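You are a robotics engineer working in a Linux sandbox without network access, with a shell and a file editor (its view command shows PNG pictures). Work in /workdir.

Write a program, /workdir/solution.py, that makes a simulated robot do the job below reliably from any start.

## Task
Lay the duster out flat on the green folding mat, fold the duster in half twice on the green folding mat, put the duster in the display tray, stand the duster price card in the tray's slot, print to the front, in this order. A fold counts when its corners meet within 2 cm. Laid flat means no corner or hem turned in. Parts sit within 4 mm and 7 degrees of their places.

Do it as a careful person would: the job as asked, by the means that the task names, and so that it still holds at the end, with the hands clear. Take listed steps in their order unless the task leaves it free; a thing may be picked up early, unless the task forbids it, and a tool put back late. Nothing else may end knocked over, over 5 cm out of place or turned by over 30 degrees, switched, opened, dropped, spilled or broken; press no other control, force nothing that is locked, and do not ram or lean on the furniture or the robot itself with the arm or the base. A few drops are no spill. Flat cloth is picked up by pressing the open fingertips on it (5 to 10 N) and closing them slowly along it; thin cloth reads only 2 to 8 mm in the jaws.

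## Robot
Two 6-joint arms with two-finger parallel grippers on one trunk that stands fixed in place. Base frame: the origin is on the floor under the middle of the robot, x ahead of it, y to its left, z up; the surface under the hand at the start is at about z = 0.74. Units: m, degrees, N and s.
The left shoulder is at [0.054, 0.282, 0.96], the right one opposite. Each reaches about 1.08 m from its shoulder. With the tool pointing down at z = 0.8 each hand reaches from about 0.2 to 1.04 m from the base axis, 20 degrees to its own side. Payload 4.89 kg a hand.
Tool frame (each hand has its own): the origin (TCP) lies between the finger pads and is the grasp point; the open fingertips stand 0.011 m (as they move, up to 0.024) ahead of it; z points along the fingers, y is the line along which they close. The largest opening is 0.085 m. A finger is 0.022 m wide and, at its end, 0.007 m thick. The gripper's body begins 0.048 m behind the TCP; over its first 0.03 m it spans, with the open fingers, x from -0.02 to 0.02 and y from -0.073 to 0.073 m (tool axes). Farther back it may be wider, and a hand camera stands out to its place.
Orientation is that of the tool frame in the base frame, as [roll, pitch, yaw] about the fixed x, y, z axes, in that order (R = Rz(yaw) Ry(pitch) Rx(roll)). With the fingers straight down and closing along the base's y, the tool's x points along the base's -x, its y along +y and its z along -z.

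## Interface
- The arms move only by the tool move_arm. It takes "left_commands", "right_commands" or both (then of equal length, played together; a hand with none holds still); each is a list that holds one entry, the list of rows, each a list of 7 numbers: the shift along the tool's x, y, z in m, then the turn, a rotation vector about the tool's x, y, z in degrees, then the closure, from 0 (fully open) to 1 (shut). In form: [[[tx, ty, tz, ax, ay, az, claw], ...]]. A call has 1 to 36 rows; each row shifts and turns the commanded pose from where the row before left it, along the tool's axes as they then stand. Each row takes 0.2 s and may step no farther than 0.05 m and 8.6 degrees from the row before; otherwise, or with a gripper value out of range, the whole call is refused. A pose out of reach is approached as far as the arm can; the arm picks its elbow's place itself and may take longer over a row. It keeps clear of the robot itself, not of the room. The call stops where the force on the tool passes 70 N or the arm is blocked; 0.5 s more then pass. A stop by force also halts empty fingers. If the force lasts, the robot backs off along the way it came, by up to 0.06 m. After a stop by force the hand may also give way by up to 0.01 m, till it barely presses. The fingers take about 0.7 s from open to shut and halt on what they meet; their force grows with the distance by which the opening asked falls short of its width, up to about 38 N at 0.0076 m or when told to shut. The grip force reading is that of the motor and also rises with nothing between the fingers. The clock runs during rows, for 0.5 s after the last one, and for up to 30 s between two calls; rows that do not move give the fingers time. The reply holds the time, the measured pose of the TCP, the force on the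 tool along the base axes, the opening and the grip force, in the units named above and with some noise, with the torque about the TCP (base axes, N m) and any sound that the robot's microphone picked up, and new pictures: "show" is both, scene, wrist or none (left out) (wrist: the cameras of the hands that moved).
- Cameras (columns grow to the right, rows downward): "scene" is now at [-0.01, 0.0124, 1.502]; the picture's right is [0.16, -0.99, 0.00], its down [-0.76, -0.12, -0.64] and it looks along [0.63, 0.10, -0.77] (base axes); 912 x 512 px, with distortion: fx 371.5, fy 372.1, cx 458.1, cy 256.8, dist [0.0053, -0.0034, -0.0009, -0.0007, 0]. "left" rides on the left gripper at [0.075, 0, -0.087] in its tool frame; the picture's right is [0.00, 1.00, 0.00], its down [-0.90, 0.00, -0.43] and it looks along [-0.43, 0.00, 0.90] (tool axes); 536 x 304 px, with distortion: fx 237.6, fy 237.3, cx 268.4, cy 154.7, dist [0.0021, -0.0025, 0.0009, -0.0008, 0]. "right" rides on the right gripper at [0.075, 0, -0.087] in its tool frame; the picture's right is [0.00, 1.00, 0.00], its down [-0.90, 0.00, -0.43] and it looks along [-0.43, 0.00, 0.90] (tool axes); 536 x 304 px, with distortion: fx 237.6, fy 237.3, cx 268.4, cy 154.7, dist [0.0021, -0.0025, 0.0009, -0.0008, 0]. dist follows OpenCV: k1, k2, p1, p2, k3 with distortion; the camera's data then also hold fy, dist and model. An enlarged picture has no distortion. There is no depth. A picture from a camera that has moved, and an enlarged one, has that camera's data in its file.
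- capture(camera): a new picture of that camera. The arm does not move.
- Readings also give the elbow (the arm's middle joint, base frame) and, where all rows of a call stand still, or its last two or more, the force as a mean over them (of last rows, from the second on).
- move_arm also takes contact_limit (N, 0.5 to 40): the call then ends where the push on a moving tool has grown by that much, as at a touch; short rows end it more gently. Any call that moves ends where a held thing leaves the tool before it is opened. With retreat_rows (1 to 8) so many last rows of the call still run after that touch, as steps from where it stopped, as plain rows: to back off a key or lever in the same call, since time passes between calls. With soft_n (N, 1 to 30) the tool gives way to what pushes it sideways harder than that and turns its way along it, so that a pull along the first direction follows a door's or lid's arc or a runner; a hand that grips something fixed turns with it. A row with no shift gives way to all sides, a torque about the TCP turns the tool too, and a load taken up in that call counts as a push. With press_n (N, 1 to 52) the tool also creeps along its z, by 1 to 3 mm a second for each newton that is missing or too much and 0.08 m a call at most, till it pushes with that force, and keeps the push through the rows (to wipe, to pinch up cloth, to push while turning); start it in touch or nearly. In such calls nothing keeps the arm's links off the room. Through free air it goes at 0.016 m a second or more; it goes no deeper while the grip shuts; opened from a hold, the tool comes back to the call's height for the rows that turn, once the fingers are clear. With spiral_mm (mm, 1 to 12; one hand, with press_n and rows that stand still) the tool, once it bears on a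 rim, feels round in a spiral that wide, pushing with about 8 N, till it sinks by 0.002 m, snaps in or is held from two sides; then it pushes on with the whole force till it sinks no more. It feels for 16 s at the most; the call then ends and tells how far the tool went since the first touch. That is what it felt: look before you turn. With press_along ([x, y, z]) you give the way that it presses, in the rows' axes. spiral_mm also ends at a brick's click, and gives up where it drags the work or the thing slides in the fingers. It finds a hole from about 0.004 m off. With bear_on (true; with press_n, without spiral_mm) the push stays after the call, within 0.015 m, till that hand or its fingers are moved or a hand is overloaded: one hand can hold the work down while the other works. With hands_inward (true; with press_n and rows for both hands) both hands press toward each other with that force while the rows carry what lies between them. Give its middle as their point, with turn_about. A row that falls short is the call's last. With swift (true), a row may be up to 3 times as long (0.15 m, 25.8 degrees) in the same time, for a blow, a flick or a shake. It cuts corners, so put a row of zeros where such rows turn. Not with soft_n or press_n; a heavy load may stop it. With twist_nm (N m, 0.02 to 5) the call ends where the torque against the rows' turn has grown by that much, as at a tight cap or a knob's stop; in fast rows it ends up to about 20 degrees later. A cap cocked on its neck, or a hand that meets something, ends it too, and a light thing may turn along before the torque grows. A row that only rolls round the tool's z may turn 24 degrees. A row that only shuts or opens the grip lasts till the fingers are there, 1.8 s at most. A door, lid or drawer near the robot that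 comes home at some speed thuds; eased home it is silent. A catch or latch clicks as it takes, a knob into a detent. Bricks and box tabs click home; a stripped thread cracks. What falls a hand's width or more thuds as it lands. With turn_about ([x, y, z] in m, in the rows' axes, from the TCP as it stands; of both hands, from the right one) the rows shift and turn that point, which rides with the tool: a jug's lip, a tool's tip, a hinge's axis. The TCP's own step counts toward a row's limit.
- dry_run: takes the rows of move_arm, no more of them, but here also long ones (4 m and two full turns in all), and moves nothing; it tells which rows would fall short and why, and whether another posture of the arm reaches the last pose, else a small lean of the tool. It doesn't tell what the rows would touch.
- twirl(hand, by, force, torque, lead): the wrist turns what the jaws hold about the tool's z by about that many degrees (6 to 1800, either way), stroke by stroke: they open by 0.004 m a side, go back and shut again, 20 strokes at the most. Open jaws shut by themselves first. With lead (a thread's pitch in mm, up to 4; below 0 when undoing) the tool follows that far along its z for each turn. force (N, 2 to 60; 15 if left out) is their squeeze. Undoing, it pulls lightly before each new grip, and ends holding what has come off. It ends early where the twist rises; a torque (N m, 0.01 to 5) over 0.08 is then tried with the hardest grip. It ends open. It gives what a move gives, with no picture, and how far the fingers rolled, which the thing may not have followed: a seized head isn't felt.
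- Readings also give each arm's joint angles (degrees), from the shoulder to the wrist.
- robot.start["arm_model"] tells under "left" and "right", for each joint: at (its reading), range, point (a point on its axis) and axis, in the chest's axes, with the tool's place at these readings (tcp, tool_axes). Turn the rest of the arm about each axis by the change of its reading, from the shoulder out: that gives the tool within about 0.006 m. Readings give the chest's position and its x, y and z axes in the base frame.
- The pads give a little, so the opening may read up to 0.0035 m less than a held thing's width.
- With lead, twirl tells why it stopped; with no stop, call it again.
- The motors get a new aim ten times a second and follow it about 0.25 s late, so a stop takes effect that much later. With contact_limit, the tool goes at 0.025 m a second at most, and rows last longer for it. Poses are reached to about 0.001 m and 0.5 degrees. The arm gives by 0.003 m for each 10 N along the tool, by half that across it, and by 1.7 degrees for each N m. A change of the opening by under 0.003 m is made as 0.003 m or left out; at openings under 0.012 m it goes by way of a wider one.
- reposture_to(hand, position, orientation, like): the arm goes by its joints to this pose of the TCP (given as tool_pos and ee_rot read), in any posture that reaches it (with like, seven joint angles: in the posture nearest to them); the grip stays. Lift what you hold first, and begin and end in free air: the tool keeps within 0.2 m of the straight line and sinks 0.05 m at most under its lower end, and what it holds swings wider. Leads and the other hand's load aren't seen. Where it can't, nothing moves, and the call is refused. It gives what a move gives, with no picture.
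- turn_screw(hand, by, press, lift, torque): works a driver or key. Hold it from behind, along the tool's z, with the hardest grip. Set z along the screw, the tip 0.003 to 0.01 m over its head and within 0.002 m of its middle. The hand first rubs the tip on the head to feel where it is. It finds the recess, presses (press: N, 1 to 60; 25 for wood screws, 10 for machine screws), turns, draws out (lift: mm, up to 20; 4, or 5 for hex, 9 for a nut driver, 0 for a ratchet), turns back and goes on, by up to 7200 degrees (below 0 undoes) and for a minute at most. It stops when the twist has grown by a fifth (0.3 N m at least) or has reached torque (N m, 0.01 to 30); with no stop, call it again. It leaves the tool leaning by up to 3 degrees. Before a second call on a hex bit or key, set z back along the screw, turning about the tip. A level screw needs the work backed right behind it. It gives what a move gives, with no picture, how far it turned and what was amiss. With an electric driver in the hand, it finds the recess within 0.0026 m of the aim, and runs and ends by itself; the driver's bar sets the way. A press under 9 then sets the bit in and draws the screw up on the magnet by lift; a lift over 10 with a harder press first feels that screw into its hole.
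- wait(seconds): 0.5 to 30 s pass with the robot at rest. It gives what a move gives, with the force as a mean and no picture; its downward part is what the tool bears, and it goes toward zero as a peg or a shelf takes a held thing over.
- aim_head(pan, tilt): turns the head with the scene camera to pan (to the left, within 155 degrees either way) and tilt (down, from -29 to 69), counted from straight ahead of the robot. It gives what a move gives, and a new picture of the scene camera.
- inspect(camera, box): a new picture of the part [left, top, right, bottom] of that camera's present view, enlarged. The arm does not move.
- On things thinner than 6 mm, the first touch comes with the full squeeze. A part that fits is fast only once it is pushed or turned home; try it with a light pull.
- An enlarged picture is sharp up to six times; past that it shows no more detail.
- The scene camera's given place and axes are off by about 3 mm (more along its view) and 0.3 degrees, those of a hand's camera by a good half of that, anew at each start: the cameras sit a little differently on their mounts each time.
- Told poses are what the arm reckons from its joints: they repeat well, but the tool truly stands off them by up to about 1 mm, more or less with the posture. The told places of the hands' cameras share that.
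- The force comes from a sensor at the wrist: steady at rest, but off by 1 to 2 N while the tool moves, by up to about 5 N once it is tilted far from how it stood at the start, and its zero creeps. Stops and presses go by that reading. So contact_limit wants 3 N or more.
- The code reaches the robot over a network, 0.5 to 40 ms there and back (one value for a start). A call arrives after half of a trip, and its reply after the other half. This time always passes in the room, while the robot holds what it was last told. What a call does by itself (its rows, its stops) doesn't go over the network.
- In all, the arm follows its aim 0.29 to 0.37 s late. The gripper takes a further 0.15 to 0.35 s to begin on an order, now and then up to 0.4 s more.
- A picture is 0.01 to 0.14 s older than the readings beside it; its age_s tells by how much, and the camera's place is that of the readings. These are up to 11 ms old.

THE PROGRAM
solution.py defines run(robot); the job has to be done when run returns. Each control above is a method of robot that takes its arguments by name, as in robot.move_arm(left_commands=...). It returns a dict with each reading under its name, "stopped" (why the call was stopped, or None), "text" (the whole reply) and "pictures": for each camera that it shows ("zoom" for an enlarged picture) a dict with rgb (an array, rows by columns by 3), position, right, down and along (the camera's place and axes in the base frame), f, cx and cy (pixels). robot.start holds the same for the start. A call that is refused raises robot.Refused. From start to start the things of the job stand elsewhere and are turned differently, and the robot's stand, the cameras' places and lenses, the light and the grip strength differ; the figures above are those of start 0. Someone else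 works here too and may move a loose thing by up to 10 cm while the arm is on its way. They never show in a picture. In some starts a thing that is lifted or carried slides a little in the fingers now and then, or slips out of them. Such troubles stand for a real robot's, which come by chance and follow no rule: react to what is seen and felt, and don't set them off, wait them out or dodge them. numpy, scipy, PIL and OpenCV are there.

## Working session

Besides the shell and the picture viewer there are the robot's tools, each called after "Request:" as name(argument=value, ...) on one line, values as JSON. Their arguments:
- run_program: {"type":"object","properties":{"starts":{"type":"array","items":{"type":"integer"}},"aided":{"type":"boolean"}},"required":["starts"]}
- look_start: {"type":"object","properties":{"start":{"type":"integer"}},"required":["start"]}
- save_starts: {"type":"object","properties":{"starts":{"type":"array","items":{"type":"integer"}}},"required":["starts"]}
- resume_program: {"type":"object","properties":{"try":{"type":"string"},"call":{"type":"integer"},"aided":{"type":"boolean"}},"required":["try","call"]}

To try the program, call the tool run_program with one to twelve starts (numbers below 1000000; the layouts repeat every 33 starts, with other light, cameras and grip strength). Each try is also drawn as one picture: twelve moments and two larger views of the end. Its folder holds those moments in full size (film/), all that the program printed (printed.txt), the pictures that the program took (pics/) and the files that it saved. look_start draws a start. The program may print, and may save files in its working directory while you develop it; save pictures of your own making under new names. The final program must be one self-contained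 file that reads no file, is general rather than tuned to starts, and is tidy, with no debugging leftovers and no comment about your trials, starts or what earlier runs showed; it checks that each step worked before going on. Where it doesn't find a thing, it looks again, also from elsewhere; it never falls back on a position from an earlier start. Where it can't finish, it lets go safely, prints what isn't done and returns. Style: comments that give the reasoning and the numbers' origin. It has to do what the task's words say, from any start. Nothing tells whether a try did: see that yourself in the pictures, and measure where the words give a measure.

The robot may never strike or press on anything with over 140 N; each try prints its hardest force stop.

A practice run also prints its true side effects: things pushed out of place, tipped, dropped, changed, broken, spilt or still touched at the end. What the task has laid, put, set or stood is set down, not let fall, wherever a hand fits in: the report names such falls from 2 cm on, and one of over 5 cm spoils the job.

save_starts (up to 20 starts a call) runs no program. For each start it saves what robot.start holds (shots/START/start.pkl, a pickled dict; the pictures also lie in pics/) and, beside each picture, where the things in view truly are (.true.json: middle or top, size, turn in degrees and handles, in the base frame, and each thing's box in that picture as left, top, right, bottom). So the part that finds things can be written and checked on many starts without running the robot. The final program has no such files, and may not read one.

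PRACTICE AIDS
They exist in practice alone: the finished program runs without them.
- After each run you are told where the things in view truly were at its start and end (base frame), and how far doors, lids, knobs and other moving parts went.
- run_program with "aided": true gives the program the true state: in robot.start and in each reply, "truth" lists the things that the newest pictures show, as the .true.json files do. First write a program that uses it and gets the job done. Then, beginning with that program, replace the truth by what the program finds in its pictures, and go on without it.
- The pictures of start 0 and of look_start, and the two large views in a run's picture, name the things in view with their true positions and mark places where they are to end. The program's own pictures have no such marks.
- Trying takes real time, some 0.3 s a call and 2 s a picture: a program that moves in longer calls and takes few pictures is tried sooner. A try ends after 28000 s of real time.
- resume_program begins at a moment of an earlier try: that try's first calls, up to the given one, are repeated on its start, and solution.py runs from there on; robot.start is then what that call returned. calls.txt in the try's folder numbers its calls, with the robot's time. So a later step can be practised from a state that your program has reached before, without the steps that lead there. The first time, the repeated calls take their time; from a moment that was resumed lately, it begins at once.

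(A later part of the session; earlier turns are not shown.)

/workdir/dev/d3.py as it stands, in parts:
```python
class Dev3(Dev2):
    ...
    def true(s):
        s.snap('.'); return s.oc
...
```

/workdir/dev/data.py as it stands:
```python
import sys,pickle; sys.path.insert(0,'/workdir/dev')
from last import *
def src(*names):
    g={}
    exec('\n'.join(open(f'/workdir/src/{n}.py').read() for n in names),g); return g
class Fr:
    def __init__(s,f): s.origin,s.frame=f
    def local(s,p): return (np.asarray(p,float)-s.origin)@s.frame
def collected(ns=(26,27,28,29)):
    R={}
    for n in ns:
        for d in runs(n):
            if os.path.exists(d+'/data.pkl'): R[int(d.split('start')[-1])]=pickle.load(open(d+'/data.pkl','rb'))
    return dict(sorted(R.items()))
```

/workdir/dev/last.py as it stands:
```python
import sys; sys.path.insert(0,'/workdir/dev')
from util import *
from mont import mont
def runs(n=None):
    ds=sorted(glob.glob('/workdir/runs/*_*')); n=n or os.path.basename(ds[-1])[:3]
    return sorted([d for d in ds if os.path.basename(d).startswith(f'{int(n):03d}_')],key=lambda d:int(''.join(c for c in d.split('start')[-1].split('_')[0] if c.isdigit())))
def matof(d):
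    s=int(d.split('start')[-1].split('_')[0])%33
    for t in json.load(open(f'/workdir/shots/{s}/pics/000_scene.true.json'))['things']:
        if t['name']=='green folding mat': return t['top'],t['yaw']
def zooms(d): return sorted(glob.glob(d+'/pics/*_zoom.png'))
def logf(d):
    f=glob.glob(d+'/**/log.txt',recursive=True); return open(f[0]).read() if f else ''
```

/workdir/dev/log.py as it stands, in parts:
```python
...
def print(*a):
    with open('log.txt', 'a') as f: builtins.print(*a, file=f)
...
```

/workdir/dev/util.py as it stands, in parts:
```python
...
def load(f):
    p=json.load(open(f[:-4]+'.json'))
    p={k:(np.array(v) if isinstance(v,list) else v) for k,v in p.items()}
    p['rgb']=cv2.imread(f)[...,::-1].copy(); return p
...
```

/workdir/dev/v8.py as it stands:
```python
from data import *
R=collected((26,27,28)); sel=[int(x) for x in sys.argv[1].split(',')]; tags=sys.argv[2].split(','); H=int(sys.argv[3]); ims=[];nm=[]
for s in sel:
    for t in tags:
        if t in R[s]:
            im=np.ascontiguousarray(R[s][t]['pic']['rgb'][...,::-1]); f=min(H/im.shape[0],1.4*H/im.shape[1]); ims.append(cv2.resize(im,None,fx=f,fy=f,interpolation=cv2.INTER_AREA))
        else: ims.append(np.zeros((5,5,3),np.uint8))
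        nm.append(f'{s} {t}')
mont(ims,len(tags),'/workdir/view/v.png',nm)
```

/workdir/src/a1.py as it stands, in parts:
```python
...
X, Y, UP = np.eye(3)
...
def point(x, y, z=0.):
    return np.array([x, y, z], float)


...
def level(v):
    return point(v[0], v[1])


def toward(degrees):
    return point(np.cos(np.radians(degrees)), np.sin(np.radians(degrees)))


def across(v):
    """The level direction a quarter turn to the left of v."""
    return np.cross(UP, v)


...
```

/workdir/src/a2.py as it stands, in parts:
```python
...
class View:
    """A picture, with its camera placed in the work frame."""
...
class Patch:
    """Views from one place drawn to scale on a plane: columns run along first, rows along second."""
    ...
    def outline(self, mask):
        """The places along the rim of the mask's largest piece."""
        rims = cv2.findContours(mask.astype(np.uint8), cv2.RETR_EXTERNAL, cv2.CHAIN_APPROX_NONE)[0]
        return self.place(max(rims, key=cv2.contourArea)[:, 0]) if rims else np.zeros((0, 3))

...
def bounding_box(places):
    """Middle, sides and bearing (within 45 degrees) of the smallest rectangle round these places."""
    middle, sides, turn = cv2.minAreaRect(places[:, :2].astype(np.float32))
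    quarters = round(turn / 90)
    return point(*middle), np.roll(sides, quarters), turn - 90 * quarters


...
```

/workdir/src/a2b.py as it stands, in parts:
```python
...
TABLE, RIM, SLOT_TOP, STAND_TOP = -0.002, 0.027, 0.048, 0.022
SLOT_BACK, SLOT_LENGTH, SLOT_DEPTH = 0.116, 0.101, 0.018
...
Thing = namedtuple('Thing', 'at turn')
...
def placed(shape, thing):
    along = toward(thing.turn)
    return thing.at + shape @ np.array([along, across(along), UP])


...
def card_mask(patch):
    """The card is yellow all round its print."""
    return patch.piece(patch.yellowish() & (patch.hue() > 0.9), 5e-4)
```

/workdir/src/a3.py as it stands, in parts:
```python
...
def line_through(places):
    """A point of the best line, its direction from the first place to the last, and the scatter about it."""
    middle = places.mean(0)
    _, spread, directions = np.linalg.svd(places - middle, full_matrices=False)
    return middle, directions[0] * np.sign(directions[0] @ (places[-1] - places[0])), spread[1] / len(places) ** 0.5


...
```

```bash
cd /workdir; cat >> src/a2b.py <<'E'


def find_slot(view, tray):
    """The two ends of as much of the tray's slot as is in view: a thin dark line with red on both sides."""
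    along = toward(tray.turn)
    patch = Patch([view], placed(point(0, SLOT_BACK, SLOT_TOP), tray), (0.066, 0.014), 0.0003, along, across(along))
    redness = patch.r - patch.g
    banks = np.minimum(np.roll(redness, 8, 0), np.roll(redness, -8, 0))
    dark = (banks > 0.35 * patch.r.max()) & (redness < 0.6 * banks)
    labels, count = ndimage.label(ndimage.binary_closing(dark, np.ones((1, 9))))
    line = max((patch.places[labels == k + 1] for k in range(count)), key=lambda line: np.ptp(line @ along), default=None)
    if line is None or np.ptp(line @ along) < 0.04:
        return None
    middle, way, _ = line_through(line[np.argsort(line @ along)])
    return middle + np.outer([f((line - middle) @ way) for f in (np.min, np.max)], way)
E
cat > dev/t5.py <<'E'
from data import *
globals().update(src('a1','a2','a2b','a3'))
np.set_printoptions(precision=1,suppress=True,linewidth=200)
for s,D in collected((26,27,28)).items():
    F=Fr(D['frame']); T={t['name']:t for t in json.load(open(f'/workdir/shots/{s}/pics/000_scene.true.json'))['things']}
    tray=Thing(level(F.local(T['tray']['top'])),0.); c=placed(point(0,SLOT_BACK,SLOT_TOP),tray); out=[s]
    for tag in('face','beside'):
        if tag not in D: continue
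        v=View(D[tag]['pic'],F); e=find_slot(v,Thing(tray.at+point(0.002,0.002),1.))
        out+=[tag,None if e is None else ((e-c)[:,:2]*1000).ravel()]
        tip=F.local(D[tag]['now']['right_tool_pos']); t=D[tag]['truth'].get('duster price card')
        if tag=='face':
            P=Patch([v],tip-0.04*UP,(0.075,0.065),0.0005,X,UP); m=card_mask(P)
            if m is not None:
                r=P.outline(m); mid,sides,turn=bounding_box(r[:,[0,2,1]]); out+=['card',(np.array([mid[0]-c[0],mid[1]-c[2]])*1000),sides*1000,round(turn,1),'dark',round(float((P.g[m]<0.4*np.median(P.g[m])).mean()),2),'white',round(float((P.b[m]>0.6*np.median(P.g[m])).mean()),2)]
            if t: out+=['true',((F.local(t['centre'])-c)*1000)]
    out+=[[round(D[f'slot{k}']['dep']*1000) for k in range(5) if 'dep' in D.get(f'slot{k}',{})]]
    print(*out)
E
cd dev; python3 t5.py
```

```text
0 face [-50.4   1.3  48.9   1.2] card [ 0.1 61.6] [97.  71.5] 0.0 dark 0.06 white 0.21 true [ 0.7  0.7 61. ] [-25, -25, -25, -25, -25]
1 face [-51.6   2.   48.    1.1] card [-2.1 62.2] [98.7 72.1] -1.4 dark 0.06 white 0.21 true [-0.7  0.7 61. ] [-24, -24, -24, -24, -24]
2 face [-49.5   0.3  50.4   0.6] card [-0.1 59.6] [98.7 73.8] -0.6 dark 0.06 white 0.21 true [-0.7  4.9 59. ] [-23, -23, -23, -23, -23]
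3 face [-49.2   0.1  50.7  -0. ] card [-0.3 61.1] [98. 73.] 0.0 dark 0.06 white 0.22 true [-1.4  1.4 60. ] [-24, -24, -24, -24, -24]
4 face [-49.2  -0.5  49.5  -0.4] card [-1.4 58.8] [98.  73.5] 0.0 dark 0.05 white 0.22 true [-1.4 -0.  60. ] [-23, -23, -23, -23, -23]
5 []
6 face [-48.3   1.8  50.4   1.5] card [-24.1   6.2] [82. 23.] 0.0 dark 0.0 white 0.0 true [-29.7  43.8 -49. ] [5, 5, 5, 5, 5]
7 []
8 []
9 face [-51.6   0.2  48.6   0.3] card [-2. 63.] [99. 74.] 0.0 dark 0.06 white 0.22 true [-0.7  0.7 62. ] [-26, -26, -26, -26, -26]
10 face [-50.4  -1.1  48.3  -1.3] card [-1.9 59.1] [98.  73.5] 0.0 dark 0.05 white 0.22 true [-0.7  0.7 61. ] [-25, -25, -25, -25, -25]
11 face None card [ 1.7 40.4] [97.5 71. ] 0.0 dark 0.06 white 0.22 true [ 0. -0. 40.] beside [-20.4  -0.2  50.4  -0.1] [18]
12 face [-50.6  -5.8  25.   -5.6] card [-2.8 35.6] [99.5 73. ] 0.0 dark 0.05 white 0.22 true [ 0. -0. 40.] beside [-21.6  -0.8  50.4  -0.9] [17]
13 face [-50.1   0.4  49.8   0.5] card [26.3 65.7] [30.6 38.8] -5.4 dark 0.0 white 0.0 true [ 14.8 132.2  -8. ] beside [-34.2   1.1  48.6   1.3] [23]
14 face [-53.5   3.9  47.    4.2] card [-3.3 44.7] [97.9 71.2] 0.5 dark 0.06 white 0.21 true [ 0. -0. 41.] beside [-21.9   0.1  50.4  -0. ] [19]
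15 face [-50.   -4.   49.   -4.4] card [ 3.2 36.5] [100.   73.5] 0.0 dark 0.04 white 0.22 true [ 1.  0. 41.] beside [-27.6   1.8  48.6   1.8] [18]
16 face None card [-0.4 37.7] [97.9 72.1] 0.4 dark 0.06 white 0.21 true [ 0. -0. 40.] beside [-22.8   0.9  50.4   0.7] [18]
17 face [-52.2   0.4  47.7  -0.1] card [-1.8 41.6] [98.5 72.5] 0.0 dark 0.06 white 0.21 true [ 0. -0. 40.] beside [-29.   -2.5  50.8  -2.5] [18]
18 face None card [-1.1 40.8] [98.5 72.5] 0.0 dark 0.05 white 0.22 true [ 0. -0. 40.] beside [-28.2  -0.5  48.6  -0.2] [18]
19 face [-49.9   5.1  49.7   4.9] card [-1.2 44.3] [96.  70.5] 0.0 dark 0.07 white 0.21 true [-0.7  0.7 40. ] beside [-24.6   0.4  50.1   0.7] [0, 2, 0, 0, 0]
20 face None card [ 0.2 37.2] [98.5 72. ] 0.0 dark 0.06 white 0.21 true [-0.7 -0.7 40. ] beside [-23.1  -1.3  50.2  -1.6] [18]
21 face [-52.5  -0.5   3.6  -0.8] card [-2. 40.] [98.5 71.5] 0.0 dark 0.06 white 0.22 true [ 0.   1.4 39. ] beside [-24.6  -1.2  49.6  -1.2] [0, 0, 0, 0, 0]
22 face [-49.5   0.6   7.8   0.7] card [ 0.4 40.8] [97. 71.] -0.0 dark 0.06 white 0.21 true [ 0. -0. 40.] beside [-27.3  -1.3  48.9  -1.2] [0, 0, 0, 0, -1]
23 face None card [-0.4 41.7] [97.5 71.5] 0.0 dark 0.06 white 0.21 true [ 0.7  0.7 40. ] beside [-25.2  -0.9  48.9  -0.8] [17]
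24 face [-48.    0.   49.8  -0.7] card [-29.4  20.9] [77.4 38.6] 13.3 dark 0.0 white 0.0 true [-41.  99. -49.] beside [-49.8  -1.7  51.1  -2. ] [22]
25 face [-48.9   1.2  -7.2   1. ] card [-0.4 42.3] [98. 72.] 0.0 dark 0.06 white 0.22 true [-0.7  0.7 41. ] beside [-22.5   1.   51.3   0.8] [18]
26 face None card [-0.1 37.5] [98. 72.] 0.0 dark 0.06 white 0.21 true [ 0. -0. 40.] beside [-22.8  -0.3  50.7  -0.1] [18]
27 face None card [-0.1 41.2] [98. 72.] 0.0 dark 0.06 white 0.21 true [ 0. -0. 40.] beside [-22.8  -0.4  52.5  -0.2] [18]
28 face None card [ 0.1 42.3] [98.  71.5] 0.0 dark 0.05 white 0.22 true [ 0. -0. 40.] beside [-20.4  -1.4  52.3  -1.7] [18]
29 face [ 8.7  0.3 50.4  0.5] card [ 0.  41.2] [98. 72.] 0.0 dark 0.06 white 0.21 true [ 0.   1.4 40. ] beside [-16.5  -1.3  53.1  -1.1] [18]
30 face None card [-0.7 40.7] [98. 72.] 0.0 dark 0.05 white 0.22 true [ 0. -0. 40.] beside [-24.9  -0.9  48.6  -1. ] [18]
31 face [-51.6   0.8  47.1   0.9] card [-2.9 40.9] [97. 72.] 0.0 dark 0.06 white 0.21 true [ 0. -0. 40.] beside [-20.7   0.3  50.7   0.4] [18]
```

```bash
cd /workdir/dev; python3 v8.py 19,21,22 face,slot0,slot1,slot3 300; for s in 21 22; do grep -h -E 'tap|card' ../runs/028_start$s/*.txt | cut -c1-200 | head -12; done
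```

```text
card (304, 536, 3) 10.3
cardL (304, 536, 3) 10.3
cardzoom (306, 536, 3) 10.3
card 0.0011
tap 0 -0.0001 [0.2121 0.6019 0.1   ] -179.8 [-0.4243  0.      0.4   ]
tap 0.7 -0.0001 [0.495  0.6019 0.1   ] -179.8 [-0.3536  0.2121  0.2   ]
tap -0.7 0.0 [-0.7071 -1.1659  0.    ] 179.69982546685327 [-0.2828 -0.7071  0.2   ]
tap 1.4 -0.0001 [0.2121 1.7333 0.1   ] -179.8002618000524 [-0.0707 -0.6364  0.    ]
tap -1.4 0.0 [-0.2828 -1.7315  0.    ] 179.7 [-0.495  -0.0707 -0.1   ]
{'name': 'duster price card', 'centre': [0.578, -0.077, 0.808], 'size': [0.098, 0.001, 0.072], 'yaw': -135.0, 'tilt': 3, 'foot_top_z': [0.772, 0.844]}
card (304, 536, 3) 9.4
cardL (304, 536, 3) 9.4
cardzoom (306, 536, 3) 9.4
card 0.0012
tap 0 -0.0003 [-0.0707  0.0362  0.3   ] 179.8 [ 0.2121 -0.2121  1.1   ]
tap 0.7 -0.0004 [0.7778 1.0262 0.4   ] -179.7 [ 0.1414 -0.      0.6   ]
tap -0.7 -0.0004 [-0.7778 -0.8123  0.4   ] 179.90017453314675 [-0.0707 -0.0707  0.5   ]
tap 1.4 -0.0002 [-0.1414  1.2383  0.2   ] 179.90017453314675 [ 0.6364 -0.3536  0.8   ]
tap -1.4 -0.0005 [ 0.2828 -0.883   0.5   ] -179.69965093264324 [0.2828 0.1414 0.4   ]
{'name': 'duster price card', 'centre': [0.544, -0.043, 0.808], 'size': [0.098, 0.001, 0.072], 'yaw': -135.0, 'tilt': 2, 'foot_top_z': [0.772, 0.844]}
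```

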